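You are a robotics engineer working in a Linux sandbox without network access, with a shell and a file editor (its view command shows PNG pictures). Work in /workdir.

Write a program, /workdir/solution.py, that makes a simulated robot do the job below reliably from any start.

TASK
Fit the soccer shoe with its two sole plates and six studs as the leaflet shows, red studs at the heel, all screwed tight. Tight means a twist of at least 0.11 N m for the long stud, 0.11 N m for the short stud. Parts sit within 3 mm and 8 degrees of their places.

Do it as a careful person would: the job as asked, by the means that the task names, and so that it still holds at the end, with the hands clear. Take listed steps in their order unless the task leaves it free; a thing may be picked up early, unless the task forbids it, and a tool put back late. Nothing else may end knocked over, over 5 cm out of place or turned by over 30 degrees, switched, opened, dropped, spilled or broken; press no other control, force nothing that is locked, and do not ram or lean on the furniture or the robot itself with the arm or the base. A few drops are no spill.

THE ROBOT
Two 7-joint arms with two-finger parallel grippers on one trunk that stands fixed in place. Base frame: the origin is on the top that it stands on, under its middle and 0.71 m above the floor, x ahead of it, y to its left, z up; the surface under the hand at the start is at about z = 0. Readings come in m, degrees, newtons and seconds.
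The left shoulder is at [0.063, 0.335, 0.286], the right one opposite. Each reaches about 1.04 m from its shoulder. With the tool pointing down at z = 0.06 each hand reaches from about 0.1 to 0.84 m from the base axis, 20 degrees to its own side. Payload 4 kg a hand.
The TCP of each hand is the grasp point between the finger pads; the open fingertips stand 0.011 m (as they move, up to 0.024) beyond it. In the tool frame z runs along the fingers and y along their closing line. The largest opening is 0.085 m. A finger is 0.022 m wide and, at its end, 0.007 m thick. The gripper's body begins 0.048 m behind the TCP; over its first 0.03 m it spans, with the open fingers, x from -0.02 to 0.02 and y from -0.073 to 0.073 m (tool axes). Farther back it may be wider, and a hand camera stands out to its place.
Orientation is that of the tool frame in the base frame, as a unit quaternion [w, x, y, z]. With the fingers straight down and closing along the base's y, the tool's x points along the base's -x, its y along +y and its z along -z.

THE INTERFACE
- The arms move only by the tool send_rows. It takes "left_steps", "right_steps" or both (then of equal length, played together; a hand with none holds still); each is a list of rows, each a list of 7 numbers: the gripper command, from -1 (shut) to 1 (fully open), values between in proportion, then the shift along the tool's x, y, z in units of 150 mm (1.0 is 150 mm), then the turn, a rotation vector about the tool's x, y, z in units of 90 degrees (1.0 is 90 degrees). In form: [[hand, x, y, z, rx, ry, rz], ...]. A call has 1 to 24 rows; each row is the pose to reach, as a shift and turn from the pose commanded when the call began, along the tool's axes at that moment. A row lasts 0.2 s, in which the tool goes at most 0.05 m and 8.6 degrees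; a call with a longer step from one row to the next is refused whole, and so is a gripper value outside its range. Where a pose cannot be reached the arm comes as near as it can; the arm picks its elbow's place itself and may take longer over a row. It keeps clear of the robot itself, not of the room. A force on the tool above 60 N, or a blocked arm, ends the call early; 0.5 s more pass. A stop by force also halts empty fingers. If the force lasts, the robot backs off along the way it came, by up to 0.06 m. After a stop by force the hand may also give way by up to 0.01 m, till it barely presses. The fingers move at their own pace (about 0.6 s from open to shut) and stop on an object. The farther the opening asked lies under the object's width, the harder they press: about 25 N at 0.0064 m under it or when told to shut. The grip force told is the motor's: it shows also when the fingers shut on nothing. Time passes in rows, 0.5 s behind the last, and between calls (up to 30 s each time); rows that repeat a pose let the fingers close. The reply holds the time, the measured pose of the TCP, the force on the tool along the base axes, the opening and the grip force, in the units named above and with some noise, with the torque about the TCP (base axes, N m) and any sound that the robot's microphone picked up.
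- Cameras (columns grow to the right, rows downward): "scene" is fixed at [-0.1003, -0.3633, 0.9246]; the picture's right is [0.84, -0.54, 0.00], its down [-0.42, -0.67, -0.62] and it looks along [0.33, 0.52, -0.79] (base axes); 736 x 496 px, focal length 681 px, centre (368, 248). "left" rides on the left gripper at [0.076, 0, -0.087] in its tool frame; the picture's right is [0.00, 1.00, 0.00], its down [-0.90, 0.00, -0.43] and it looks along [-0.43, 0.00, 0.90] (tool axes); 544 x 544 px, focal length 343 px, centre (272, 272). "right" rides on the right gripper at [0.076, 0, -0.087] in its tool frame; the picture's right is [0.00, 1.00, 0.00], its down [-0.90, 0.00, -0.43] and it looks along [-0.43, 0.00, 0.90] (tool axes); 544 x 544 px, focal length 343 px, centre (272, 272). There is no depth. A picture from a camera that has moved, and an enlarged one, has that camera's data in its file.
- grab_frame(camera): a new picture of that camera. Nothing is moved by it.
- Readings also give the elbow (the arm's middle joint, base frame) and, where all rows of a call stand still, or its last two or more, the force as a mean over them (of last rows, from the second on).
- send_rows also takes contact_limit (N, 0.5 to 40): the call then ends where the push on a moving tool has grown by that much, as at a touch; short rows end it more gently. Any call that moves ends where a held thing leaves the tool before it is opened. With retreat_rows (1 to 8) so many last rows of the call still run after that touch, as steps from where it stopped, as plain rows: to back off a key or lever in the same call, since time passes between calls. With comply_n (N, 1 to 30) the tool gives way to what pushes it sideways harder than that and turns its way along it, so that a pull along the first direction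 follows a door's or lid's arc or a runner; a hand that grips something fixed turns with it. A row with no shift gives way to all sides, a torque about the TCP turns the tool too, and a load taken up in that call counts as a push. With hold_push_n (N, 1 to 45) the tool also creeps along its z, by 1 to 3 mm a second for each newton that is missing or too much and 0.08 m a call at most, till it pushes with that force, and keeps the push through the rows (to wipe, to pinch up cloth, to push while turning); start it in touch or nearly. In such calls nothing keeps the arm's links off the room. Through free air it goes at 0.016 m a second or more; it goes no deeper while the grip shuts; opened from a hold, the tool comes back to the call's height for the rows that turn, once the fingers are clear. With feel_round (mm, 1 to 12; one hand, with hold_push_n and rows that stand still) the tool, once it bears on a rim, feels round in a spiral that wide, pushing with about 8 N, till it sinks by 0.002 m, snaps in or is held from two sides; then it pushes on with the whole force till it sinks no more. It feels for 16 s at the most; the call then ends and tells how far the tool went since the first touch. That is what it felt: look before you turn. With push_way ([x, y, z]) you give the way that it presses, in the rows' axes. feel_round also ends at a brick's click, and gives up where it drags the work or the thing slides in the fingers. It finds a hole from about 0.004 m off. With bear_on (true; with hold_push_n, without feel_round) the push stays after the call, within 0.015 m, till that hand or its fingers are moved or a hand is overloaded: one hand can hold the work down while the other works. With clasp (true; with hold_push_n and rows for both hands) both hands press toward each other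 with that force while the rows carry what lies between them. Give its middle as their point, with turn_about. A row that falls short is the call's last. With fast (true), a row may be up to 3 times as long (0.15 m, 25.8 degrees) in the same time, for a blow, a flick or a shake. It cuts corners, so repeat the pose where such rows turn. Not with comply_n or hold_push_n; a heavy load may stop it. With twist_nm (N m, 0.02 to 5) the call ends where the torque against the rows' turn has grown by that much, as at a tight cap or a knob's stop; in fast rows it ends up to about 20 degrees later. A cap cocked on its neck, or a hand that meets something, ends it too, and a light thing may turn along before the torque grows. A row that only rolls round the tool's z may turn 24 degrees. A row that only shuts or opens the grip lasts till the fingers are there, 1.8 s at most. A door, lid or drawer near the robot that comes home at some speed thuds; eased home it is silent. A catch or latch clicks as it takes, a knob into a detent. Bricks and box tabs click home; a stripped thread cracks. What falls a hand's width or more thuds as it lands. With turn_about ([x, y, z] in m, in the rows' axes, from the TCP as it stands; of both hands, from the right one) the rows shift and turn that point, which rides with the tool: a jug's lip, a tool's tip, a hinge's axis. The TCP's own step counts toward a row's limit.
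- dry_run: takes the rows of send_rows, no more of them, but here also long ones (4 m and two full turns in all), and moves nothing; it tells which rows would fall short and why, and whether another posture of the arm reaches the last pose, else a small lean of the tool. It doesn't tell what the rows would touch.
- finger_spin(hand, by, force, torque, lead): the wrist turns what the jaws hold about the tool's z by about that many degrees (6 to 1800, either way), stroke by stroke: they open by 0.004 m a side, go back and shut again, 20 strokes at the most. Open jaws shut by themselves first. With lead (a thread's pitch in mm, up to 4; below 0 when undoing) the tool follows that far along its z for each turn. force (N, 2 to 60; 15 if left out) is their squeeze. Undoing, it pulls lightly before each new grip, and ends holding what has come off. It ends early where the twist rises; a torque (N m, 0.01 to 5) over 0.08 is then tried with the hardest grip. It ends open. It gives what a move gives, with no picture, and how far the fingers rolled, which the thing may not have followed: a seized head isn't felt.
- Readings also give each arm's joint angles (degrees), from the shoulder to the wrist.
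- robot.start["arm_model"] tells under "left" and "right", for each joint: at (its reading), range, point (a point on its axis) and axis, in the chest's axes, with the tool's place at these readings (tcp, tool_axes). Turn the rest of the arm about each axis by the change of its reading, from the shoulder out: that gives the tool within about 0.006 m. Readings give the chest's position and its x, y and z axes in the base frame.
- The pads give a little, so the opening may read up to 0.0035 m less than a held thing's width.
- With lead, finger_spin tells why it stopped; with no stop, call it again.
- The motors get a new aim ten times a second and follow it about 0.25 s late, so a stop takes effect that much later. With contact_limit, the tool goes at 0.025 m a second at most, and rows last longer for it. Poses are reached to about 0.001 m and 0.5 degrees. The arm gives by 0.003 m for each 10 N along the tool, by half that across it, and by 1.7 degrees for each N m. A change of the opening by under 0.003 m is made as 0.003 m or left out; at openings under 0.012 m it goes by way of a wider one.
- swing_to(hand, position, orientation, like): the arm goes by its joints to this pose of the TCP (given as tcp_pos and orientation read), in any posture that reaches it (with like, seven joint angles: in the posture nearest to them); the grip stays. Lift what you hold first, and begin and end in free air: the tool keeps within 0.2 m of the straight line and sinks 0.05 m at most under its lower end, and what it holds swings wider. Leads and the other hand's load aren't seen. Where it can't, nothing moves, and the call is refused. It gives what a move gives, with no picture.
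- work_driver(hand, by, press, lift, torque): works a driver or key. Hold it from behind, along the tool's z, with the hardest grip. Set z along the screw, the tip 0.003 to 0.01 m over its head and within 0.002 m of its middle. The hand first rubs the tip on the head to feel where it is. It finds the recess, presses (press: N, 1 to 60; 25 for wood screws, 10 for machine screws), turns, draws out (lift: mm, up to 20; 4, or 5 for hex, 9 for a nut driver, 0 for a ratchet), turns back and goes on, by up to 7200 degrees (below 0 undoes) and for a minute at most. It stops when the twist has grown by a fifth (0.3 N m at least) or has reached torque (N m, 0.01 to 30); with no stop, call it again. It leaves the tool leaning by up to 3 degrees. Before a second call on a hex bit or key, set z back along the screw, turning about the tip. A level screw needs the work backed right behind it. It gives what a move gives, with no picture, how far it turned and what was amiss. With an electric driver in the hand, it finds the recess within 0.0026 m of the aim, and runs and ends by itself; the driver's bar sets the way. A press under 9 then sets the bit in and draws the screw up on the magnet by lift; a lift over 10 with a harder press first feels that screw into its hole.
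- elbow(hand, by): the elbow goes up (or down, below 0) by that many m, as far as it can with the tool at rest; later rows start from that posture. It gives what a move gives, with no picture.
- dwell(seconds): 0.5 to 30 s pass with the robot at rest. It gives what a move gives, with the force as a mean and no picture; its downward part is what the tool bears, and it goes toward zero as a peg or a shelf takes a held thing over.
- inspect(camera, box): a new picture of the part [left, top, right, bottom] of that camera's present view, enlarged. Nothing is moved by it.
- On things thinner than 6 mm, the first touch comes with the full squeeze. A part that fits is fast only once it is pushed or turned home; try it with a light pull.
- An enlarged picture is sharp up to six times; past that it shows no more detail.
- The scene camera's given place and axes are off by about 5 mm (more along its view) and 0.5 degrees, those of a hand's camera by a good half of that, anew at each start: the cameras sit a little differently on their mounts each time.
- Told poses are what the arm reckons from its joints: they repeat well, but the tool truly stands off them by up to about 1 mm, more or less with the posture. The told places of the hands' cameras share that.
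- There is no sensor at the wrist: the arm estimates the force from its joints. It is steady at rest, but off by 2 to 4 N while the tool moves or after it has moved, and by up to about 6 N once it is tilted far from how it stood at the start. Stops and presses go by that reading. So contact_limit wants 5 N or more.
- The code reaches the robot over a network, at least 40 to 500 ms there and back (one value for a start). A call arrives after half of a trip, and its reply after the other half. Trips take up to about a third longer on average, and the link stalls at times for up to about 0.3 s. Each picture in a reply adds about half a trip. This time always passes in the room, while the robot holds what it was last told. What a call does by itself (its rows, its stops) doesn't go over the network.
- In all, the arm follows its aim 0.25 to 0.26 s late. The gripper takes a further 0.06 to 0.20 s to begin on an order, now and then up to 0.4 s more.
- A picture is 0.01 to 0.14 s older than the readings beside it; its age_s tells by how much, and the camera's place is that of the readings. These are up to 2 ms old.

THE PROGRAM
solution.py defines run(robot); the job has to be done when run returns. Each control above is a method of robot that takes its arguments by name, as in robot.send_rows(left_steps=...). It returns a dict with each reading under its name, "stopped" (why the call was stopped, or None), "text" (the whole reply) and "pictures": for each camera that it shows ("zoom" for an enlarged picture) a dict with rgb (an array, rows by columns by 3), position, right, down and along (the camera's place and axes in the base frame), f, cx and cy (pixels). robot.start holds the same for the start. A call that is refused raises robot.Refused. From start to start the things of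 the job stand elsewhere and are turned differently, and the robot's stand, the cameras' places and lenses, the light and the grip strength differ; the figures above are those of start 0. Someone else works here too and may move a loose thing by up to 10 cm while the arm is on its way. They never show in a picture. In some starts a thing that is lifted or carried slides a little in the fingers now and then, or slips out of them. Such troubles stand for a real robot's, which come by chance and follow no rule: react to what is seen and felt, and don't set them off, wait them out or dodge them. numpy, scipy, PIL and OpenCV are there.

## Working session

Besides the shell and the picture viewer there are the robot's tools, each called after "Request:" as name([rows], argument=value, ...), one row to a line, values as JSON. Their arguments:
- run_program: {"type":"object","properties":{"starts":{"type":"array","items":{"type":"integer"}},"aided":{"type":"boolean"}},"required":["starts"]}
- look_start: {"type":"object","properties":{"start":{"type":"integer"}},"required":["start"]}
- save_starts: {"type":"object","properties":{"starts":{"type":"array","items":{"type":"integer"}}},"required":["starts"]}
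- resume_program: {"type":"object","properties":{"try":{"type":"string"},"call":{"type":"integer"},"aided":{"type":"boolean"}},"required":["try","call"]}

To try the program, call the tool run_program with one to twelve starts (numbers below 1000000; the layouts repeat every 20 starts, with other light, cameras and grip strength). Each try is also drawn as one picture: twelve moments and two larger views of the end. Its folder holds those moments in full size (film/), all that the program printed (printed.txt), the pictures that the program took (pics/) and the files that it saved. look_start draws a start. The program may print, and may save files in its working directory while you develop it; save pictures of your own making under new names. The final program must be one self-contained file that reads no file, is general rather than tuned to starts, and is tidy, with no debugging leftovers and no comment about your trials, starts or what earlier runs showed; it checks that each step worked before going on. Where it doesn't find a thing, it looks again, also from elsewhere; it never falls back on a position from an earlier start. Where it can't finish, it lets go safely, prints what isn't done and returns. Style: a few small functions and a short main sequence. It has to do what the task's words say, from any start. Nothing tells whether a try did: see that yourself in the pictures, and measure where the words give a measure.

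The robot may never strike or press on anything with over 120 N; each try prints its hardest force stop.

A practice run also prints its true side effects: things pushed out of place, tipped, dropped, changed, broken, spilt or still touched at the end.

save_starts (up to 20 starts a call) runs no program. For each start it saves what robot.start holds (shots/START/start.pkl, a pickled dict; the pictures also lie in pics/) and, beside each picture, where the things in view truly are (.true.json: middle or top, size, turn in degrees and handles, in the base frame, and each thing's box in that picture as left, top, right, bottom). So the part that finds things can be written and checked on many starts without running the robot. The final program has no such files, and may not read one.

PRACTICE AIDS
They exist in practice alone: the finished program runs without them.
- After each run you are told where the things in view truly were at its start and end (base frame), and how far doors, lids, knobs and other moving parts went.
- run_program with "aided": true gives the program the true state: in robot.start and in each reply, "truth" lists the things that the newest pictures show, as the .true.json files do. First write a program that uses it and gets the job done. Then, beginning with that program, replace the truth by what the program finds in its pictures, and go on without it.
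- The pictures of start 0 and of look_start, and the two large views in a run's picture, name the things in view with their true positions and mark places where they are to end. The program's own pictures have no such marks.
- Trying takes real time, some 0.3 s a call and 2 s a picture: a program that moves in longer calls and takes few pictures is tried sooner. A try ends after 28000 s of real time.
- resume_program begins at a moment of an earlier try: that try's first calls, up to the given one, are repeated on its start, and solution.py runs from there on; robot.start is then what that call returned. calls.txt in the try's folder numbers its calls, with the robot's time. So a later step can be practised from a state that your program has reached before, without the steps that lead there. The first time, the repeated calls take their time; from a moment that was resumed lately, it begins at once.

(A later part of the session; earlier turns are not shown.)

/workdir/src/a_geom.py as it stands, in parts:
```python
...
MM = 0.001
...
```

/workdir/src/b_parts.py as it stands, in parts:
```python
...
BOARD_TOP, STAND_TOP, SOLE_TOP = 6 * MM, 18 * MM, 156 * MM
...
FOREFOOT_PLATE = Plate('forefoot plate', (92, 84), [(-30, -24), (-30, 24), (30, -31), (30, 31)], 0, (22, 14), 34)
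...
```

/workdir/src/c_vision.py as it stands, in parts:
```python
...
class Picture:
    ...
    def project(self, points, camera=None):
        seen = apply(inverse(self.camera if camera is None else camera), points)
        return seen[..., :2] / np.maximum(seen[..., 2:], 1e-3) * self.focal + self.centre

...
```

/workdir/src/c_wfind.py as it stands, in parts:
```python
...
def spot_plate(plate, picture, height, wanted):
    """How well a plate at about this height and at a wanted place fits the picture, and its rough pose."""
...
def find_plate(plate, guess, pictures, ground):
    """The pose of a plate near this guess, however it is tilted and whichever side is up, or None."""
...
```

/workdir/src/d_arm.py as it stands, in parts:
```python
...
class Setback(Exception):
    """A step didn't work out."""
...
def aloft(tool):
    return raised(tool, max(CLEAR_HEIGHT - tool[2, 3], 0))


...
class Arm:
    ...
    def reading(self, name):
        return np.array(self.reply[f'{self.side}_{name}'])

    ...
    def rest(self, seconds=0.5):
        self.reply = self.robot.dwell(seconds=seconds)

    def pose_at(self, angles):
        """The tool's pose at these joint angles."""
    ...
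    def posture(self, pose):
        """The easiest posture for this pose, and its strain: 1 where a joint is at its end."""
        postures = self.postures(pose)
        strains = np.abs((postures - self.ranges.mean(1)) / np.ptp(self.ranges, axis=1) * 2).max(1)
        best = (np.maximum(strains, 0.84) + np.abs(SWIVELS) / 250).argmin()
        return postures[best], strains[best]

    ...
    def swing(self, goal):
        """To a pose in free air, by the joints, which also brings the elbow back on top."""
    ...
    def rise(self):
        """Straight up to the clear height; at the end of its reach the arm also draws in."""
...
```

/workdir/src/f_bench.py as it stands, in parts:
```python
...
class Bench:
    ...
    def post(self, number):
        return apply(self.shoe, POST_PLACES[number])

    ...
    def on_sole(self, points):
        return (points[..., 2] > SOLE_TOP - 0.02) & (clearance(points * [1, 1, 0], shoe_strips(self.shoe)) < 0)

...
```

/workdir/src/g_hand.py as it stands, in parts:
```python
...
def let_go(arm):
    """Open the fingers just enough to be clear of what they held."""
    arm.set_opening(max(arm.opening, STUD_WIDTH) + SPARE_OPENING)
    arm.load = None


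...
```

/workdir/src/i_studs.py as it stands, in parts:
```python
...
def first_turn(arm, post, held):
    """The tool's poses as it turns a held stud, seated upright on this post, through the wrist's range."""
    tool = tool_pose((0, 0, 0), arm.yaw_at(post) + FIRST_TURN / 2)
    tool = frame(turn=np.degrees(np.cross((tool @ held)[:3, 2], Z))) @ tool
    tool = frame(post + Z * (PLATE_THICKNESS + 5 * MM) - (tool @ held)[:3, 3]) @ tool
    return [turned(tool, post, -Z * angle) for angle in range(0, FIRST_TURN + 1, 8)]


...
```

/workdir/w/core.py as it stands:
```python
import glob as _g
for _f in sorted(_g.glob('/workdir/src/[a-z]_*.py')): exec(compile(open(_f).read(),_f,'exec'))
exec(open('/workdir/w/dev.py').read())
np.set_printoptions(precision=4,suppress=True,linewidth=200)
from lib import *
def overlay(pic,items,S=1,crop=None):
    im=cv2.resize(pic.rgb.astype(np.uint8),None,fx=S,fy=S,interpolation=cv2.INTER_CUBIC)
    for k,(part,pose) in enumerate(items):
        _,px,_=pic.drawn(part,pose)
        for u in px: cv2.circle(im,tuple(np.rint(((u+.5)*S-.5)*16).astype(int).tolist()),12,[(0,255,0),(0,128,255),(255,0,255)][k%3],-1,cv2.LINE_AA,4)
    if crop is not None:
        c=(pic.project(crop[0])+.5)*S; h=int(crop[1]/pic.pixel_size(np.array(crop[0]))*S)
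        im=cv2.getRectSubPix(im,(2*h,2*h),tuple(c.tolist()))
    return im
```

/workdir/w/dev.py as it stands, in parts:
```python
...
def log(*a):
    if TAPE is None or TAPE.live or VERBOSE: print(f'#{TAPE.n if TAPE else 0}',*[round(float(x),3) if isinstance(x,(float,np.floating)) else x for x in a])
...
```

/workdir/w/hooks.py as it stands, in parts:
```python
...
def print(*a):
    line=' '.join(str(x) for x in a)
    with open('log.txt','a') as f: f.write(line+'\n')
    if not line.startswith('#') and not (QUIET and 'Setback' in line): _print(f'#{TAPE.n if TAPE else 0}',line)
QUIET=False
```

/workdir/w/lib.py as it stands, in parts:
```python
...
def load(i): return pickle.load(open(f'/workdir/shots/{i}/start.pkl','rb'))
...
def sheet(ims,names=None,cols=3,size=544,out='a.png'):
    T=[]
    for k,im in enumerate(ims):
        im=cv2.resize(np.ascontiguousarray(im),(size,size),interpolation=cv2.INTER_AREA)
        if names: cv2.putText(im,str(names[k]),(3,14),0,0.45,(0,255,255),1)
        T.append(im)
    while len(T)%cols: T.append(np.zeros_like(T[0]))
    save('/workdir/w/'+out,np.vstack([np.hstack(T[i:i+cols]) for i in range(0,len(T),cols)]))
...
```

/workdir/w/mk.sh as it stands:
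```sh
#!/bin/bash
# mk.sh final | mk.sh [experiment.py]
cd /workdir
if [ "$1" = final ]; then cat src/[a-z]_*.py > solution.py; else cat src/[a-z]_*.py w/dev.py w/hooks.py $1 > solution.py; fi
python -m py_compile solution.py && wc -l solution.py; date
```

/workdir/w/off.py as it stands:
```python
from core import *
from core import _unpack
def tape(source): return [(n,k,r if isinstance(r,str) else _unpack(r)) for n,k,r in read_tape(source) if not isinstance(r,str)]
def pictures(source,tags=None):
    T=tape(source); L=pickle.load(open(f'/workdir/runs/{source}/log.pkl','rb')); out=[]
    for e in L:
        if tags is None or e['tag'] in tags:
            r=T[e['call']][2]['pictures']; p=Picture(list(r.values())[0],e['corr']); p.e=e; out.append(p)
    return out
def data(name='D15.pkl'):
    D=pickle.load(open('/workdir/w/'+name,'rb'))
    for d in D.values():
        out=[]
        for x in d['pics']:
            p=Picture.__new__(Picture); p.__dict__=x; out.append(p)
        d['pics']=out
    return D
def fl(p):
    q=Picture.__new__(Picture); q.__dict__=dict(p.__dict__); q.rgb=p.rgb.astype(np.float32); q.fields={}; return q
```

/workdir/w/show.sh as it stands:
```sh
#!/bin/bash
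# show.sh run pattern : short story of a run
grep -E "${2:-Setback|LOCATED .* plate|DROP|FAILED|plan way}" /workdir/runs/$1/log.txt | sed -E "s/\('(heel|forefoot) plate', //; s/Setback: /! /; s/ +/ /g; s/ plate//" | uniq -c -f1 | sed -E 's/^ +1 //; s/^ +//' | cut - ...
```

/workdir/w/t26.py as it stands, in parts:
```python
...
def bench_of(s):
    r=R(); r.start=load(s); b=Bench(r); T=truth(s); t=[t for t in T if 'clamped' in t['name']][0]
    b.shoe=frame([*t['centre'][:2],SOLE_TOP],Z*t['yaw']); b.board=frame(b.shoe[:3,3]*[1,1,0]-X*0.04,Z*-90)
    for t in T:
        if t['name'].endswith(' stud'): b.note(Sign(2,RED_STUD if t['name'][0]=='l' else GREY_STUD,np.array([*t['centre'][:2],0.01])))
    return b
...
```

```bash
cd /workdir/w; cat > t31.py <<'E'
from t26 import *
P={p.e['call']:p for p in pictures('027_start11')}
b=bench_of(11)
t=time.time()
g=spot_plate(FOREFOOT_PLATE,P[173],SOLE_TOP+6*MM,lambda at:b.on_sole(at)); print(g, time.time()-t)
t=time.time()
pose=find_plate(FOREFOOT_PLATE,g[1],[P[175],P[177]],b.ground); print(pose,time.time()-t)
if pose is None: pose=g[1]
sheet([overlay(P[173],[(FOREFOOT_PLATE,g[1])],2,(g[1][:3,3],0.1)),*[overlay(P[k],[(FOREFOOT_PLATE,pose)]) for k in (175,177)]])
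E
python t31.py
```

```text
(0.6195357142857143, array([[-0.9965,  0.0835,  0.0002,  0.3752],
       [-0.0835, -0.9965,  0.0005,  0.1383],
       [ 0.0003,  0.0004,  1.    ,  0.146 ],
       [ 0.    ,  0.    ,  0.    ,  1.    ]])) 0.33989524841308594
[[-0.0779 -0.9969 -0.0107  0.3747]
 [ 0.9591 -0.0779  0.2723  0.1389]
 [-0.2723  0.0109  0.9622  0.1482]
 [ 0.      0.      0.      1.    ]] 15.348193883895874
```

View /workdir/w/a.png

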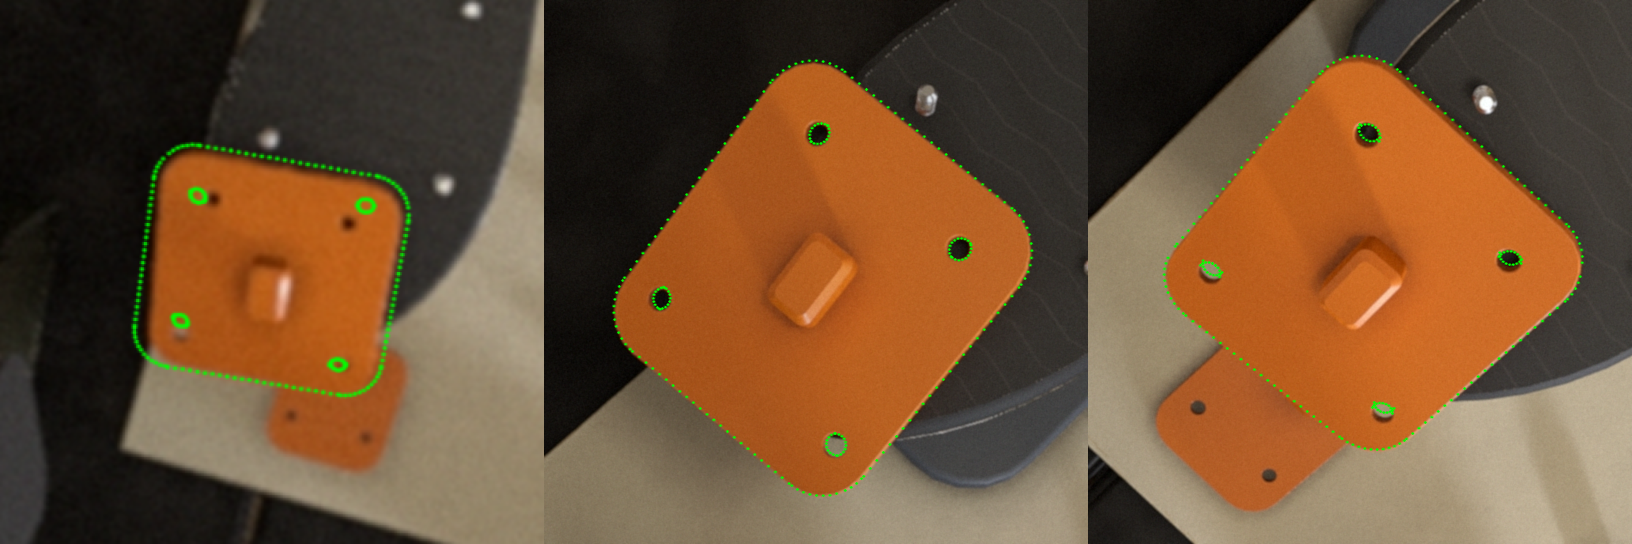

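```bash
cd /workdir/w; cat > e8.py <<'E'

_catch=catch_thread; DROPPED={}; RNG=None
def catch_thread(bench,number):
    global RNG
    if RNG is None: RNG=np.random.default_rng(int(abs(bench.shoe[:3,3].sum())*1e5)+SEED)
    arm=bench.arm
    if DROPPED.get(number,0)<DROPS:
        DROPPED[number]=DROPPED.get(number,0)+1
        goal=aloft(first_turn(arm,bench.post(number),arm.load.held)[0]); arm.rise()
        share=RNG.uniform(0.1,1)
        via=arm.pose_at(arm.reading('joint angles')*(1-share)+arm.posture(goal)[0]*share)
        arm.swing(aloft(via)); let_go(arm); arm.rest(3)
        log('DROP',(arm.pose[:3,3]*1000).round(),'share',share)
        raise Setback('dropped')
    return _catch(bench,number)
_ls=locate_stud; LOST=[]
def locate_stud(bench,stud):
    try: return _ls(bench,stud)
    except Setback as e:
        if 'was found' in str(e):
            LOST.append(1)
            if len(LOST)>=3: print('LOST',stud.name); raise SystemExit(0)
        raise
SEED=1; DROPS=1; QUIET=True
E
./mk.sh w/e8.py
```

```text
1779 solution.py
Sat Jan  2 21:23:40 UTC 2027
```

Request:
run_program(starts=[1,2,5,13], aided=true)

```text
start 1: the program ran to its end; ended at 694 s after 299 calls; force stops 0; side effects: none; picture: runs/028_start1/film.png
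truly, at the start (base frame, m): heel plate middle [0.382, 0.327, 0.013], turned -170.0 degrees; clamped soccer shoe middle [0.342, 0.1, 0.086], turned -90.0 degrees; forefoot plate middle [0.337, -0.112, 0.013], turned -90.0 degrees; long stud middle [0.16, 0.215, 0.008], turned 96.0 degrees; long stud middle [0.141, 0.038, 0.01], turned 123.0 degrees; short stud middle [0.184, 0.286, 0.013], turned -134.0 degrees; short stud middle [0.17, 0.157, 0.01], turned 98.0 degrees; short stud middle [0.232, 0.07, 0.013], turned -90.0 degrees; short stud middle [0.178, -0.04, 0.013], turned -128.0 degrees; stud leaflet middle [0.59, 0.361, 0.264], turned -94.0 degrees; front short carton flap middle [0.525, -0.171, 0.145], turned to -0.0 degrees (shut 0.0, open 160.0); left long carton flap middle [0.678, -0.097, 0.15], turned to 0.0 degrees (shut 0.0, open 160.0); packing tape middle [0.681, -0.163, 0.147], its own corners [[0.457, -0.138, 0.106], [0.461, -0.21, 0.106], [0.905, -0.189, 0.106], [0.901, -0.117, 0.106]], 90% lying open; Tempo Run packing slip middle [0.693, -0.163, 0.126], its own corners [[0.556, -0.274, 0.126], [0.835, -0.267, 0.127], [0.83, -0.051, 0.127], [0.551, -0.059, 0.126]], 100% lying open; shoe box lid middle [0.655, 0.346, 0.125], turned to -0.0 degrees (shut 0.0, open 165.0); right long carton flap middle [0.684, -0.23, 0.15], turned to 0.0 degrees (shut 0.0, open 160.0)
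truly, at the end (base frame, m): heel plate middle [0.343, 0.198, 0.163], turned -90.0 degrees; clamped soccer shoe middle [0.342, 0.1, 0.086], turned -90.0 degrees; forefoot plate middle [0.342, 0.066, 0.163], turned -90.0 degrees; long stud middle [0.066, 0.245, 0.008], turned 93.0 degrees; long stud middle [0.086, -0.01, 0.008], turned -68.0 degrees; short stud middle [0.184, 0.286, 0.013], turned -134.0 degrees; short stud middle [0.17, 0.157, 0.01], turned 98.0 degrees; short stud middle [0.232, 0.07, 0.013], turned -90.0 degrees; short stud middle [0.178, -0.04, 0.013], turned -128.0 degrees; stud leaflet middle [0.59, 0.361, 0.264], turned -94.0 degrees; red t-shirt middle [0.224, 0.779, 0.04], its own corners (two of the hem, then the upper outer ends) [[0.305, 0.734, 0.006], [0.137, 0.709, 0.016], [0.16, 0.766, 0.005], [0.26, 0.779, 0.005]], the middle of its top edge [0.137, 0.839, 0.01], 19% lying open; shoe box lid middle [0.655, 0.346, 0.125], turned to -0.0 degrees (shut 0.0, open 165.0)
truly, parts that move: front short carton flap turns from 0 (shut) to 160 (open) degrees: -0 at the start, -0 to -0 on the way, -0 at the end; left long carton flap turns from 0 (shut) to 160 (open) degrees: 0 at the start, 0 to 0 on the way, 0 at the end; shoe box lid turns from 0 (shut) to 165 (open) degrees: -0 at the start, -0 to -0 on the way, -0 at the end; right long carton flap turns from 0 (shut) to 160 (open) degrees: 0 at the start, 0 to 0 on the way, 0 at the end
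#295 Not done: screwing a red stud on post 1, screwing a red stud on post 2, screwing a grey stud on post 3, screwing a grey stud on post 4, screwing a grey stud on post 5, screwing a grey stud on post 6

start 2: the program ran to its end; ended at 988 s after 437 calls; force stops 0; side effects: none; picture: runs/028_start2/film.png
truly, at the start (base frame, m): heel plate middle [0.337, 0.215, 0.013], turned -90.0 degrees; clamped soccer shoe middle [0.342, 0.0, 0.086], turned -90.0 degrees; forefoot plate middle [0.311, -0.222, 0.013], turned 176.0 degrees; long stud middle [0.163, 0.132, 0.01], turned -146.0 degrees; long stud middle [0.156, -0.153, 0.008], turned -77.0 degrees; short stud middle [0.19, 0.189, 0.013], turned -19.0 degrees; short stud middle [0.232, 0.03, 0.013], turned -90.0 degrees; short stud middle [0.183, -0.033, 0.013], turned -156.0 degrees; short stud middle [0.216, -0.089, 0.013], turned 116.0 degrees; stud leaflet middle [0.585, 0.258, 0.264], turned -95.0 degrees; front short carton flap middle [0.525, -0.271, 0.145], turned to -0.0 degrees (shut 0.0, open 160.0); cream work board middle [0.302, 0.0, 0.003], turned -90.0 degrees; shoe box lid middle [0.65, 0.242, 0.125], turned to -0.0 degrees (shut 0.0, open 165.0); left long carton flap middle [0.678, -0.197, 0.15], turned to 0.0 degrees (shut 0.0, open 160.0)
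truly, at the end (base frame, m): heel plate middle [0.342, 0.098, 0.163], turned -90.0 degrees; clamped soccer shoe middle [0.342, 0.0, 0.086], turned -90.0 degrees; forefoot plate middle [0.342, -0.034, 0.163], turned -90.0 degrees; long stud middle [0.294, 0.128, 0.028], turned 165.0 degrees; long stud middle [0.322, 0.112, 0.169], turned -36.0 degrees; short stud middle [0.19, 0.189, 0.013], turned -19.0 degrees; short stud middle [0.232, 0.03, 0.013], turned -90.0 degrees; short stud middle [0.183, -0.033, 0.013], turned -156.0 degrees; short stud middle [0.216, -0.089, 0.013], turned 116.0 degrees; red t-shirt middle [0.224, 0.679, 0.04], its own corners (two of the hem, then the upper outer ends) [[0.305, 0.634, 0.006], [0.137, 0.609, 0.016], [0.16, 0.666, 0.005], [0.26, 0.679, 0.005]], the middle of its top edge [0.137, 0.739, 0.01], 19% lying open; cream work board middle [0.302, 0.0, 0.003], turned -90.0 degrees; stud leaflet middle [0.585, 0.258, 0.264], turned -95.0 degrees
truly, parts that move: front short carton flap turns from 0 (shut) to 160 (open) degrees: -0 at the start, -0 to -0 on the way, -0 at the end; shoe box lid turns from 0 (shut) to 165 (open) degrees: -0 at the start, -0 to -0 on the way, -0 at the end; left long carton flap turns from 0 (shut) to 160 (open) degrees: 0 at the start, 0 to 0 on the way, 0 at the end; right long carton flap turns from 0 (shut) to 160 (open) degrees: 0 at the start, 0 to 0 on the way, 0 at the end
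#437 LOST red stud

start 5: the program ran to its end; ended at 788 s after 337 calls; force stops 0; side effects: none; picture: runs/028_start5/film.png
truly, at the start (base frame, m): heel plate middle [0.356, 0.236, 0.013], turned -4.0 degrees; clamped soccer shoe middle [0.342, 0.0, 0.086], turned -90.0 degrees; forefoot plate middle [0.337, -0.212, 0.013], turned -90.0 degrees; long stud middle [0.232, 0.09, 0.016], turned -90.0 degrees; long stud middle [0.111, -0.057, 0.01], turned 1.0 degrees; short stud middle [0.198, 0.117, 0.013], turned 150.0 degrees; short stud middle [0.151, 0.077, 0.007], turned 62.0 degrees; short stud middle [0.178, -0.023, 0.013], turned -14.0 degrees; short stud middle [0.16, -0.189, 0.007], turned 37.0 degrees; stud leaflet middle [0.605, 0.257, 0.264], turned -96.0 degrees; cream work board middle [0.302, 0.0, 0.003], turned -90.0 degrees; front short carton flap middle [0.525, -0.271, 0.145], turned to -0.0 degrees (shut 0.0, open 160.0); shoe box lid middle [0.67, 0.24, 0.125], turned to -0.0 degrees (shut 0.0, open 165.0); left long carton flap middle [0.678, -0.197, 0.15], turned to 0.0 degrees (shut 0.0, open 160.0)
truly, at the end (base frame, m): heel plate middle [0.341, 0.097, 0.163], turned -90.0 degrees; clamped soccer shoe middle [0.342, 0.0, 0.086], turned -90.0 degrees; forefoot plate middle [0.341, -0.034, 0.163], turned -90.0 degrees; long stud middle [0.322, 0.112, 0.169], turned -89.0 degrees; long stud middle [0.275, 0.065, 0.014], turned 57.0 degrees; short stud middle [0.198, 0.117, 0.013], turned 150.0 degrees; short stud middle [0.151, 0.077, 0.007], turned 62.0 degrees; short stud middle [0.178, -0.023, 0.013], turned -14.0 degrees; short stud middle [0.16, -0.189, 0.007], turned 37.0 degrees; red t-shirt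 middle [0.224, 0.679, 0.04], its own corners (two of the hem, then the upper outer ends) [[0.305, 0.634, 0.006], [0.137, 0.609, 0.016], [0.16, 0.666, 0.005], [0.26, 0.679, 0.005]], the middle of its top edge [0.137, 0.739, 0.01], 19% lying open; stud leaflet middle [0.605, 0.257, 0.264], turned -96.0 degrees
truly, parts that move: front short carton flap turns from 0 (shut) to 160 (open) degrees: -0 at the start, -0 to -0 on the way, -0 at the end; shoe box lid turns from 0 (shut) to 165 (open) degrees: -0 at the start, -0 to -0 on the way, -0 at the end; left long carton flap turns from 0 (shut) to 160 (open) degrees: 0 at the start, 0 to 0 on the way, 0 at the end; right long carton flap turns from 0 (shut) to 160 (open) degrees: 0 at the start, 0 to 0 on the way, 0 at the end
#335 Not done: screwing a red stud on post 2, screwing a grey stud on post 3, screwing a grey stud on post 4, screwing a grey stud on post 5, screwing a grey stud on post 6

start 13: the program ran to its end; ended at 915 s after 378 calls; force stops 0; side effects: none; picture: runs/028_start13/film.png
truly, at the start (base frame, m): heel plate middle [0.388, 0.377, 0.013], turned 111.0 degrees; clamped soccer shoe middle [0.342, 0.15, 0.086], turned -90.0 degrees; forefoot plate middle [0.337, -0.062, 0.013], turned -90.0 degrees; long stud middle [0.245, 0.275, 0.016], turned 78.0 degrees; long stud middle [0.164, 0.05, 0.008], turned -95.0 degrees; short stud middle [0.181, 0.337, 0.013], turned -37.0 degrees; short stud middle [0.221, 0.221, 0.013], turned -109.0 degrees; short stud middle [0.162, 0.089, 0.007], turned 84.0 degrees; short stud middle [0.193, -0.024, 0.013], turned -24.0 degrees; front short carton flap middle [0.525, -0.121, 0.145], turned to -0.0 degrees (shut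 0.0, open 160.0); stud leaflet middle [0.586, 0.399, 0.264], turned -93.0 degrees; left long carton flap middle [0.678, -0.047, 0.15], turned to 0.0 degrees (shut 0.0, open 160.0); cream work board middle [0.302, 0.15, 0.003], turned -90.0 degrees; packing tape middle [0.681, -0.113, 0.147], its own corners [[0.457, -0.088, 0.106], [0.461, -0.16, 0.106], [0.905, -0.139, 0.106], [0.901, -0.067, 0.106]], 90% lying open; Tempo Run packing slip middle [0.693, -0.113, 0.126], its own corners [[0.556, -0.224, 0.126], [0.835, -0.217, 0.127], [0.83, -0.001, 0.127], [0.551, -0.008, 0.126]], 100% lying open; right long carton flap middle [0.684, -0.18, 0.15], turned to 0.0 degrees (shut 0.0, open 160.0)
truly, at the end (base frame, m): heel plate middle [0.342, 0.249, 0.163], turned -90.0 degrees; clamped soccer shoe middle [0.342, 0.15, 0.086], turned -90.0 degrees; forefoot plate middle [0.342, 0.116, 0.163], turned -90.0 degrees; long stud middle [0.249, 0.196, 0.014], turned 177.0 degrees; long stud middle [0.322, 0.262, 0.169], turned -92.0 degrees; short stud middle [0.181, 0.337, 0.013], turned -37.0 degrees; short stud middle [0.221, 0.221, 0.013], turned -109.0 degrees; short stud middle [0.162, 0.089, 0.007], turned 84.0 degrees; short stud middle [0.193, -0.024, 0.013], turned -24.0 degrees; stud leaflet middle [0.586, 0.399, 0.264], turned -93.0 degrees; shoe box lid middle [0.651, 0.384, 0.125], turned to -0.0 degrees (shut 0.0, open 165.0); red t-shirt middle [0.223, 0.829, 0.04], its own corners (two of the hem, then the upper outer ends) [[0.305, 0.784, 0.006], [0.137, 0.76, 0.016], [0.16, 0.816, 0.005], [0.26, 0.829, 0.005]], the middle of its top edge [0.137, 0.889, 0.01], 19% lying open
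truly, parts that move: front short carton flap turns from 0 (shut) to 160 (open) degrees: -0 at the start, -0 to -0 on the way, -0 at the end; left long carton flap turns from 0 (shut) to 160 (open) degrees: 0 at the start, 0 to 0 on the way, 0 at the end; right long carton flap turns from 0 (shut) to 160 (open) degrees: 0 at the start, 0 to 0 on the way, 0 at the end; shoe box lid turns from 0 (shut) to 165 (open) degrees: -0 at the start, -0 to -0 on the way, -0 at the end
#378 Not done: screwing a red stud on post 2, screwing a grey stud on post 3, screwing a grey stud on post 4, screwing a grey stud on post 5, screwing a grey stud on post 6
```

```bash
cd /workdir; for s in 1 2 5 13; do echo "--- $s"; w/show.sh 028_start$s "Setback|LOCATED .* stud|DROP|plan grip on the (red|grey)|find_stud" 150; done
```

```text
--- 1
#115 find_stud red stud ag=0.99 [141.1 37.8 5.5] tilt 0 
#115 LOCATED red stud [141.3 38. 5.1] tilt 0 ('long stud', [0.141, 0.038, 0.01], 0)
#119 plan grip on the red stud 91.8 left True [141.3 38. 61.1] yaw -180 lean 0
#128 DROP [173. 51. 251.] share 0.132
! dropped
#146 find_stud red stud ag=0.93 [164.9 215.3 8.6] tilt 90 
#146 LOCATED red stud [164.9 215.5 8.8] tilt 90 ('long stud', [0.16, 0.215, 0.008], 90)
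#152 plan grip on the red stud -12.5 right False [161.4 215.1 63. ] yaw 6 lean 0
! the red stud is no longer where it was
#168 find_stud red stud ag=0.52 [172. 218.5 7.1] tilt 83 
#179 find_stud red stud ag=0.95 [ 70.2 244. 11.5] tilt 88 
#179 LOCATED red stud [ 71.1 244.2 8.9] tilt 88 ('long stud', [0.066, 0.245, 0.008], 90)
! there is no grip on the red stud within reach
#189 find_stud red stud ag=0.48 [347.4 121.6 169.5] tilt 109 
#193 find_stud red stud ag=0.96 [ 70.8 245.2 10.4] tilt 89 
#193 LOCATED red stud [ 70.5 245.3 8.9] tilt 89 ('long stud', [0.066, 0.245, 0.008], 90)
! there is no grip on the red stud within reach
#203 find_stud red stud ag=0.60 [357.3 107.6 168.9] tilt 91 
#207 find_stud red stud ag=0.44 [348.5 229.1 166.7] tilt 87 
#211 find_stud red stud ag=0.92 [ 70.8 245.6 8.8] tilt 89 
#211 LOCATED red stud [ 71.3 245.3 8.9] tilt 89 ('long stud', [0.066, 0.245, 0.008], 90)
! there is no grip on the red stud within reach
! the right hand found no way to [-0.06 0.25 0.34]
#232 find_stud red stud ag=0.94 [ 71.1 245.1 8.7] tilt 90 
#232 LOCATED red stud [ 71.2 244.8 8.8] tilt 90 ('long stud', [0.066, 0.245, 0.008], 90)
! there is no grip on the red stud within reach
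#242 find_stud red stud ag=0.90 [ 71. 245.3 8. ] tilt 90 
#242 LOCATED red stud [ 71. 244.8 8.8] tilt 90 ('long stud', [0.066, 0.245, 0.008], 90)
! there is no grip on the red stud within reach
#255 find_stud red stud ag=0.91 [ 71.1 244.3 9.3] tilt 88 
#255 LOCATED red stud [ 71. 244.3 9. ] tilt 88 ('long stud', [0.066, 0.245, 0.008], 90)
! there is no grip on the red stud within reach
#265 find_stud red stud ag=0.51 [318. 120.9 170.3] tilt 103 
#269 find_stud red stud ag=0.51 [303.3 217.8 168.8] tilt 90 
#273 find_stud red stud ag=0.97 [ 70.7 245.2 10.2] tilt 89 
#273 LOCATED red stud [ 70.5 245.3 8.9] tilt 89 ('long stud', [0.066, 0.245, 0.008], 90)
! there is no grip on the red stud within reach
#283 find_stud red stud ag=0.91 [ 71.2 245.2 9.3] tilt 89 
#283 LOCATED red stud [ 71.1 245.4 8.8] tilt 89 ('long stud', [0.066, 0.245, 0.008], 90)
! there is no grip on the red stud within reach
#293 find_stud red stud ag=0.97 [ 70.5 245.4 9.3] tilt 89 
#293 LOCATED red stud [ 70.4 245.2 8.9] tilt 89 ('long stud', [0.066, 0.245, 0.008], 90)
! there is no grip on the red stud within reach
--- 2
! the forefoot slipped out of the fingers
#112 find_stud red stud ag=0.97 [ 161. -152.2 8.8] tilt 89 
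#112 LOCATED red stud [ 161. -152.1 8.9] tilt 89 ('long stud', [0.156, -0.153, 0.008], 90)
#116 plan grip on the red stud -8.1 left False [ 155.9 -153.2 62.6] yaw 12 lean 5
#140 find_stud red stud ag=0.95 [ 235.6 -242. 11.4] tilt 0 
#140 LOCATED red stud [ 235.8 -242.4 11. ] tilt 0 ('long stud', [0.235, -0.243, 0.016], 0)
#144 plan grip on the red stud 96.3 left True [ 235.8 -242.4 67.1] yaw -180 lean 0
#153 DROP [332. -21. 264.] share 0.647
! dropped
#164 find_stud red stud ag=0.88 [343.5 23.9 164.5] tilt 91 
#164 LOCATED red stud [343.5 23.9 164.9] tilt 91 ('long stud', [0.348, 0.023, 0.164], 90)
#168 plan grip on the red stud -10.9 left False [346.9 23. 221.1] yaw -194 lean 0
#192 find_stud red stud ag=0.96 [ 297.9 -246.6 11.4] tilt 0 
#192 LOCATED red stud [ 297.9 -246.4 11. ] tilt 0 ('long stud', [0.298, -0.246, 0.016], 0)
#196 plan grip on the red stud 94.7 left True [ 297.9 -246.4 67.1] yaw -180 lean 0
#238 find_stud red stud ag=0.97 [163.1 132. 4.9] tilt 0 
#238 LOCATED red stud [163.1 131.9 5.1] tilt 0 ('long stud', [0.163, 0.132, 0.01], 0)
#244 plan grip on the red stud 91.2 right True [159.6 131.9 61.1] yaw 0 lean 0
#253 DROP [290. 127. 250.] share 0.686
! dropped
#264 find_stud red stud ag=0.65 [318.7 109.5 164.6] tilt 86 
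#298 find_stud red stud ag=0.54 [227.9 574.2 8.6] tilt 83 
#305 find_stud red stud ag=0.47 [180.5 596.7 8. ] tilt 86 
! no red stud was found
#326 find_stud red stud ag=0.67 [316.1 110.9 166.1] tilt 106 
#332 find_stud red stud ag=0.42 [365.7 20.9 171.8] tilt 109 
#364 find_stud red stud ag=0.42 [229.1 577.2 9.8] tilt 106 
#371 find_stud red stud ag=0.43 [181.1 586.7 8.1] tilt 85 
! no red stud was found
#394 find_stud red stud ag=0.61 [317.3 110.7 166.9] tilt 116 
#426 find_stud red stud ag=0.49 [186. 590.9 7.7] tilt 76 
--- 5
#119 find_stud red stud ag=0.98 [110.7 -56.9 5.3] tilt 0 
#119 LOCATED red stud [110.9 -56.9 5. ] tilt 0 ('long stud', [0.111, -0.057, 0.01], 0)
#123 plan grip on the red stud 95.0 left True [110.9 -56.9 61.1] yaw -180 lean 0
#132 DROP [306. 86. 250.] share 0.909
! dropped
#146 find_stud red stud ag=0.97 [231.8 89.8 11.8] tilt 0 
#146 LOCATED red stud [231.8 89.8 11. ] tilt 0 ('long stud', [0.232, 0.09, 0.016], 0)
#152 plan grip on the red stud 92.4 right True [231.8 89.8 67.1] yaw 0 lean 0
#198 find_stud red stud ag=0.94 [271.3 67.7 14.3] tilt 90 
#198 LOCATED red stud [271.4 67.7 14.8] tilt 90 ('long stud', [0.275, 0.065, 0.014], 90)
! there is no grip on the red stud within reach
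#210 find_stud red stud ag=0.98 [271.7 67.9 15.3] tilt 90 
#210 LOCATED red stud [271.5 67.7 14.8] tilt 90 ('long stud', [0.275, 0.065, 0.014], 90)
! there is no grip on the red stud within reach
#225 find_stud red stud ag=0.97 [271.1 67.6 15.5] tilt 90 
#225 LOCATED red stud [271.7 67.6 14.8] tilt 90 ('long stud', [0.275, 0.065, 0.014], 90)
! there is no grip on the red stud within reach
#237 find_stud red stud ag=0.91 [271.2 67.9 14.8] tilt 91 
#237 LOCATED red stud [271.2 67.7 14.9] tilt 91 ('long stud', [0.275, 0.065, 0.014], 90)
! there is no grip on the red stud within reach
#247 find_stud red stud ag=0.96 [271.4 67.4 15.6] tilt 91 
#247 LOCATED red stud [270.9 67.6 14.9] tilt 91 ('long stud', [0.275, 0.065, 0.014], 90)
! there is no grip on the red stud within reach
#259 find_stud red stud ag=0.91 [271.1 67.9 15. ] tilt 91 
#259 LOCATED red stud [271.3 67.9 14.9] tilt 91 ('long stud', [0.275, 0.065, 0.014], 90)
! there is no grip on the red stud within reach
#272 find_stud red stud ag=0.96 [270.9 67.7 14.7] tilt 90 
#272 LOCATED red stud [270.9 67.7 14.8] tilt 90 ('long stud', [0.275, 0.065, 0.014], 90)
! there is no grip on the red stud within reach
#282 find_stud red stud ag=0.94 [270.9 67.6 14.4] tilt 90 
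#282 LOCATED red stud [270.8 67.4 14.8] tilt 90 ('long stud', [0.275, 0.065, 0.014], 90)
! there is no grip on the red stud within reach
#293 find_stud red stud ag=0.97 [271.5 67.5 14.6] tilt 90 
#293 LOCATED red stud [271.3 67.2 14.8] tilt 90 ('long stud', [0.275, 0.065, 0.014], 90)
! there is no grip on the red stud within reach
#305 find_stud red stud ag=0.95 [270.9 67.9 14.6] tilt 90 
#305 LOCATED red stud [271.1 67.9 14.8] tilt 90 ('long stud', [0.275, 0.065, 0.014], 90)
! there is no grip on the red stud within reach
#317 find_stud red stud ag=0.98 [271.4 67.6 14.7] tilt 90 
#317 LOCATED red stud [271.6 67.8 14.8] tilt 90 ('long stud', [0.275, 0.065, 0.014], 90)
! there is no grip on the red stud within reach
#333 find_stud red stud ag=0.99 [271.6 68.1 15.8] tilt 90 
#333 LOCATED red stud [271.7 67.9 14.8] tilt 90 ('long stud', [0.275, 0.065, 0.014], 90)
! there is no grip on the red stud within reach
--- 13
#115 find_stud red stud ag=0.99 [245.2 274.7 11.6] tilt 0 
#115 LOCATED red stud [245.2 274.9 11. ] tilt 0 ('long stud', [0.245, 0.275, 0.016], 0)
#121 plan grip on the red stud 87.3 right True [241.9 275.8 67.1] yaw -15 lean 0
#130 DROP [296. 268. 250.] share 0.757
! dropped
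#144 find_stud red stud ag=0.96 [168.4 49.9 9.1] tilt 90 
#144 LOCATED red stud [168.5 49.8 8.8] tilt 90 ('long stud', [0.164, 0.05, 0.008], 90)
#148 plan grip on the red stud -17.9 right False [159.6 50.5 63.5] yaw -5 lean 15
#171 find_stud red stud ag=0.97 [ 273.4 -100.5 11.9] tilt 0 
#171 LOCATED red stud [ 273.2 -100.5 11. ] tilt 0 ('long stud', [0.273, -0.101, 0.016], 0)
#175 plan grip on the red stud 93.2 right True [ 273.2 -100.5 67.1] yaw -75 lean 0
#221 find_stud red stud ag=0.97 [248.9 201.5 12.3] tilt 90 
#221 LOCATED red stud [248.8 201. 14.8] tilt 90 ('long stud', [0.249, 0.196, 0.014], 90)
! there is no grip on the red stud within reach
#233 find_stud red stud ag=0.89 [249.4 200.9 14.6] tilt 91 
#233 LOCATED red stud [249.2 200.9 14.9] tilt 91 ('long stud', [0.249, 0.196, 0.014], 90)
! there is no grip on the red stud within reach
#245 find_stud red stud ag=0.91 [248.8 200.7 14.7] tilt 90 
#245 LOCATED red stud [248.7 200.7 14.8] tilt 90 ('long stud', [0.249, 0.196, 0.014], 90)
! there is no grip on the red stud within reach
#257 find_stud red stud ag=0.97 [249.3 201.1 15. ] tilt 90 
#257 LOCATED red stud [249.2 200.9 14.8] tilt 90 ('long stud', [0.249, 0.196, 0.014], 90)
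! there is no grip on the red stud within reach
#269 find_stud red stud ag=0.49 [362.7 157.8 168.2] tilt 87 
#275 find_stud red stud ag=0.92 [249.4 200.9 14.2] tilt 90 
#275 LOCATED red stud [249. 200.5 14.8] tilt 90 ('long stud', [0.249, 0.196, 0.014], 90)
! there is no grip on the red stud within reach
#287 find_stud red stud ag=0.96 [249.6 200.8 15.1] tilt 90 
#287 LOCATED red stud [249.5 200.6 14.8] tilt 90 ('long stud', [0.249, 0.196, 0.014], 90)
! there is no grip on the red stud within reach
#297 find_stud red stud ag=0.49 [346.2 170.5 170. ] tilt 105 
#301 find_stud red stud ag=0.43 [368.6 265.6 166.2] tilt 83 
#307 find_stud red stud ag=0.85 [249.1 201. 14.5] tilt 91 
#307 LOCATED red stud [248.8 201. 14.9] tilt 91 ('long stud', [0.249, 0.196, 0.014], 90)
! there is no grip on the red stud within reach
#319 find_stud red stud ag=0.96 [249. 200.8 14.9] tilt 90 
#319 LOCATED red stud [248.9 200.8 14.8] tilt 90 ('long stud', [0.249, 0.196, 0.014], 90)
! there is no grip on the red stud within reach
#331 find_stud red stud ag=0.54 [299.9 175.7 169.3] tilt 88 
#337 find_stud red stud ag=0.97 [249. 201.3 15. ] tilt 90 
#337 LOCATED red stud [248.9 200.9 14.8] tilt 90 ('long stud', [0.249, 0.196, 0.014], 90)
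! there is no grip on the red stud within reach
#349 find_stud red stud ag=0.88 [249.1 200.9 14.3] tilt 91 
#349 LOCATED red stud [249.1 200.9 14.9] tilt 91 ('long stud', [0.249, 0.196, 0.014], 90)
! there is no grip on the red stud within reach
#364 find_stud red stud ag=0.97 [248.7 200.8 14.6] tilt 90 
#364 LOCATED red stud [248.7 200.6 14.8] tilt 90 ('long stud', [0.249, 0.196, 0.014], 90)
! there is no grip on the red stud within reach
#376 find_stud red stud ag=0.97 [249.1 201.4 14.8] tilt 90 
#376 LOCATED red stud [249.3 201.4 14.8] tilt 90 ('long stud', [0.249, 0.196, 0.014], 90)
! there is no grip on the red stud within reach
```

View /workdir/runs/028_start5/film.png

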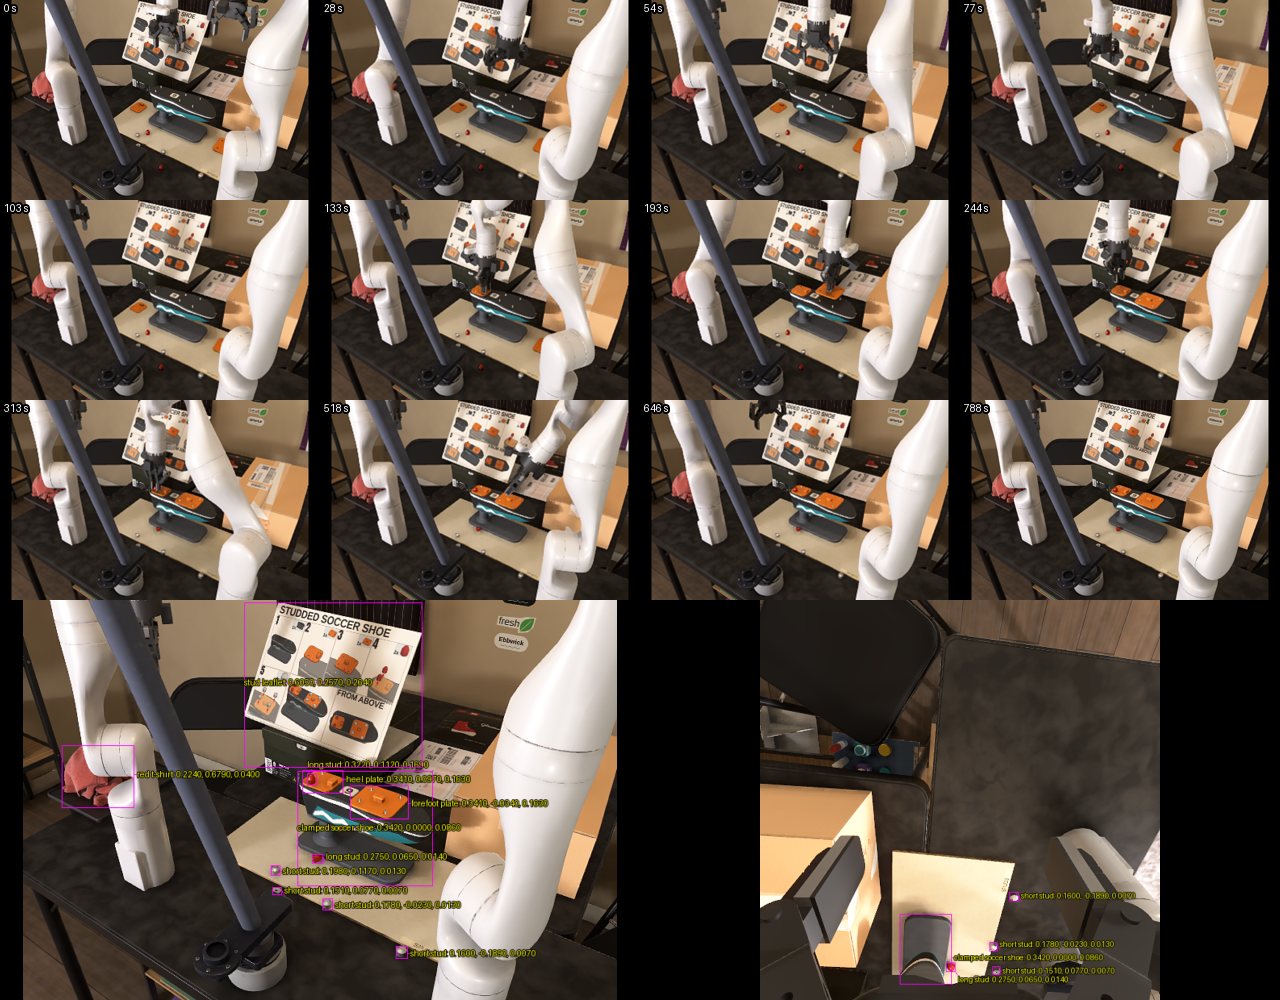

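```bash
cd /workdir; grep -c "slipped" runs/0{1,2}*/log.txt runs/01*/printed.txt 2>/dev/null| grep -v ":0"; for r in 027_start8 028_start2 020_start8 020_start4 020_start15; do echo "-- $r"; grep -B2 "slipped" runs/$r/log.txt | cut -c1-150; done; cat > w/t32.py <<'E'
from off import *
P=[p for p in pictures('028_start2',['two_views','survey']) if 255<p.e['call']<300]
print([(p.e['call'],p.e['tag']) for p in P])
S=[p for p in P if np.all(np.abs(p.project([0.294,0.128,0.028])-p.centre)<2000) and np.all((p.project([0.294,0.128,0.028])>0)&(p.project([0.294,0.128,0.028])<p.rgb.shape[0]))][:6]
sheet([p.rgb.astype(np.uint8) for p in S],[p.e['call'] for p in S])
E
cd w; python t32.py
```

```text
runs/020_start14/log.txt:1
runs/020_start15/log.txt:1
runs/020_start4/log.txt:1
runs/020_start8/log.txt:1
runs/024_start15/log.txt:1
runs/025_start15/log.txt:1
runs/025_start4/log.txt:1
runs/025_start8/log.txt:1
runs/026_start0/log.txt:1
runs/026_start15/log.txt:1
runs/026_start17/log.txt:1
runs/026_start4/log.txt:2
runs/026_start8/log.txt:2
runs/027_start8/log.txt:7
runs/028_start2/log.txt:1
runs/016_start0/printed.txt:1
runs/019_start2/printed.txt:1
runs/019_start8/printed.txt:1
-- 027_start8
#63 [123.2] shut_on l p=[373.4 254.5  36.6] F=[-0.6, 0.5, 2.9] w=13.9 q7=145.1  
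#64 [125.0] rise l p=[372.9 255.7 249.5] F=[0.3, 0.0, -1.8] w=0.0 q7=146.5 stopped in row 5 (left hand): the held thing left the tool; the commanded p
Setback: the heel plate slipped out of the fingers
--
#273 [563.0] shut_on l p=[ 337.1 -212.5   36.5] F=[-1.6, 0.0, 1.0] w=13.9 q7=25.8  
#274 [565.1] rise l p=[ 338.3 -213.   250.4] F=[0.1, -1.8, 1.6] w=0.0 q7=26.0 stopped in row 5 (left hand): the held thing left the tool; the commande
Setback: the forefoot plate slipped out of the fingers
--
#304 [616.8] shut_on l p=[ 395.6 -233.6   38.2] F=[-1.4, -0.7, 1.0] w=22.1 q7=73.3  
#305 [618.8] rise l p=[ 396.6 -233.   250. ] F=[0.3, -1.3, 1.4] w=0.0 q7=79.3 stopped in row 5 (left hand): the held thing left the tool; the commande
Setback: the forefoot plate slipped out of the fingers
--
#364 [743.7] shut_on r p=[389.  -30.9 338.9] F=[-0.7, 1.5, 2.6] w=22.1 q7=-135.0  
#366 [749.8] turn_over l p=[389.7 103.3 340. ] F=[0.6, -5.2, 0.6] w=85.1 q7=130.9  
Setback: the forefoot plate slipped out of the fingers
--
#392 [813.0] shut_on l p=[108.8 -62.4  31.1] F=[1.2, -0.5, 2.4] w=24.4 q7=125.8  
#393 [814.1] shut_on l p=[108.9 -62.3  30.9] F=[0.6, -0.4, 2.1] w=13.9 q7=125.5  
Setback: the forefoot plate slipped out of the fingers
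--
#453 [953.5] shut_on l p=[ 93.4 -72.8  30.4] F=[-0.2, -1.0, 2.0] w=24.4 q7=96.7  
#454 [954.8] shut_on l p=[ 93.3 -72.8  30.3] F=[-0.2, -1.0, 2.0] w=13.9 q7=96.7  
Setback: the forefoot plate slipped out of the fingers
--
#664 [1415.4] shut_on l p=[ 220.2 -313.    35.2] F=[1.2, -0.1, -0.6] w=32.3 q7=17.7  
#665 [1416.7] shut_on l p=[ 220.1 -313.    35. ] F=[1.3, -0.1, -0.6] w=22.1 q7=17.6  
Setback: the forefoot plate slipped out of the fingers
-- 028_start2
#90 [186.5] shut_on l p=[ 311.1 -221.9   36. ] F=[0.6, 0.5, 1.0] w=32.5 q7=27.5  
#91 [187.9] shut_on l p=[ 310.4 -222.5   35.9] F=[1.0, -0.3, 0.9] w=22.0 q7=27.0  
Setback: the forefoot plate slipped out of the fingers
-- 020_start8
#55 [113.4] pick l p=[373.9 254.1  36.3] F=[0.1, -0.6, 1.3] w=23.8 q7=144.8  
#58 [117.0] rise l p=[373.1 255.  249.9] F=[2.1, 0.6, 0.0] w=0.0 q7=146.6 stopped in row 5 (left hand): the held thing left the tool; the commanded po
Setback: the heel plate slipped out of the fingers
-- 020_start4
#107 [191.9] pick l p=[356.8 -96.2  38.6] F=[1.2, 0.0, 1.0] w=24.3 q7=53.4  
#110 REFUSED swing_to it found no way there; nothing moved
Setback: the forefoot plate slipped out of the fingers
-- 020_start15
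#52 pick heel plate ag=0.88 [295.9 238.4   6. ] tilt 1 d=[1.1 0.8 0. ] turn=[ 0.9 -0.  -0.1]
#54 [102.1] pick r p=[310.5 220.1  37. ] F=[-0.1, 0.3, -0.3] w=24.0 q7=-25.3  
Setback: the heel plate slipped out of the fingers
[(257, 'survey'), (258, 'survey'), (259, 'survey'), (260, 'survey'), (262, 'two_views'), (264, 'two_views'), (266, 'survey'), (267, 'survey'), (268, 'survey'), (269, 'survey'), (271, 'survey'), (272, 'survey'), (273, 'survey'), (274, 'survey'), (276, 'survey'), (277, 'survey'), (278, 'survey'), (279, 'survey'), (281, 'survey'), (282, 'survey'), (283, 'survey'), (284, 'survey'), (288, 'survey'), (289, 'survey'), (290, 'survey'), (291, 'survey'), (295, 'two_views'), (298, 'two_views')]
```

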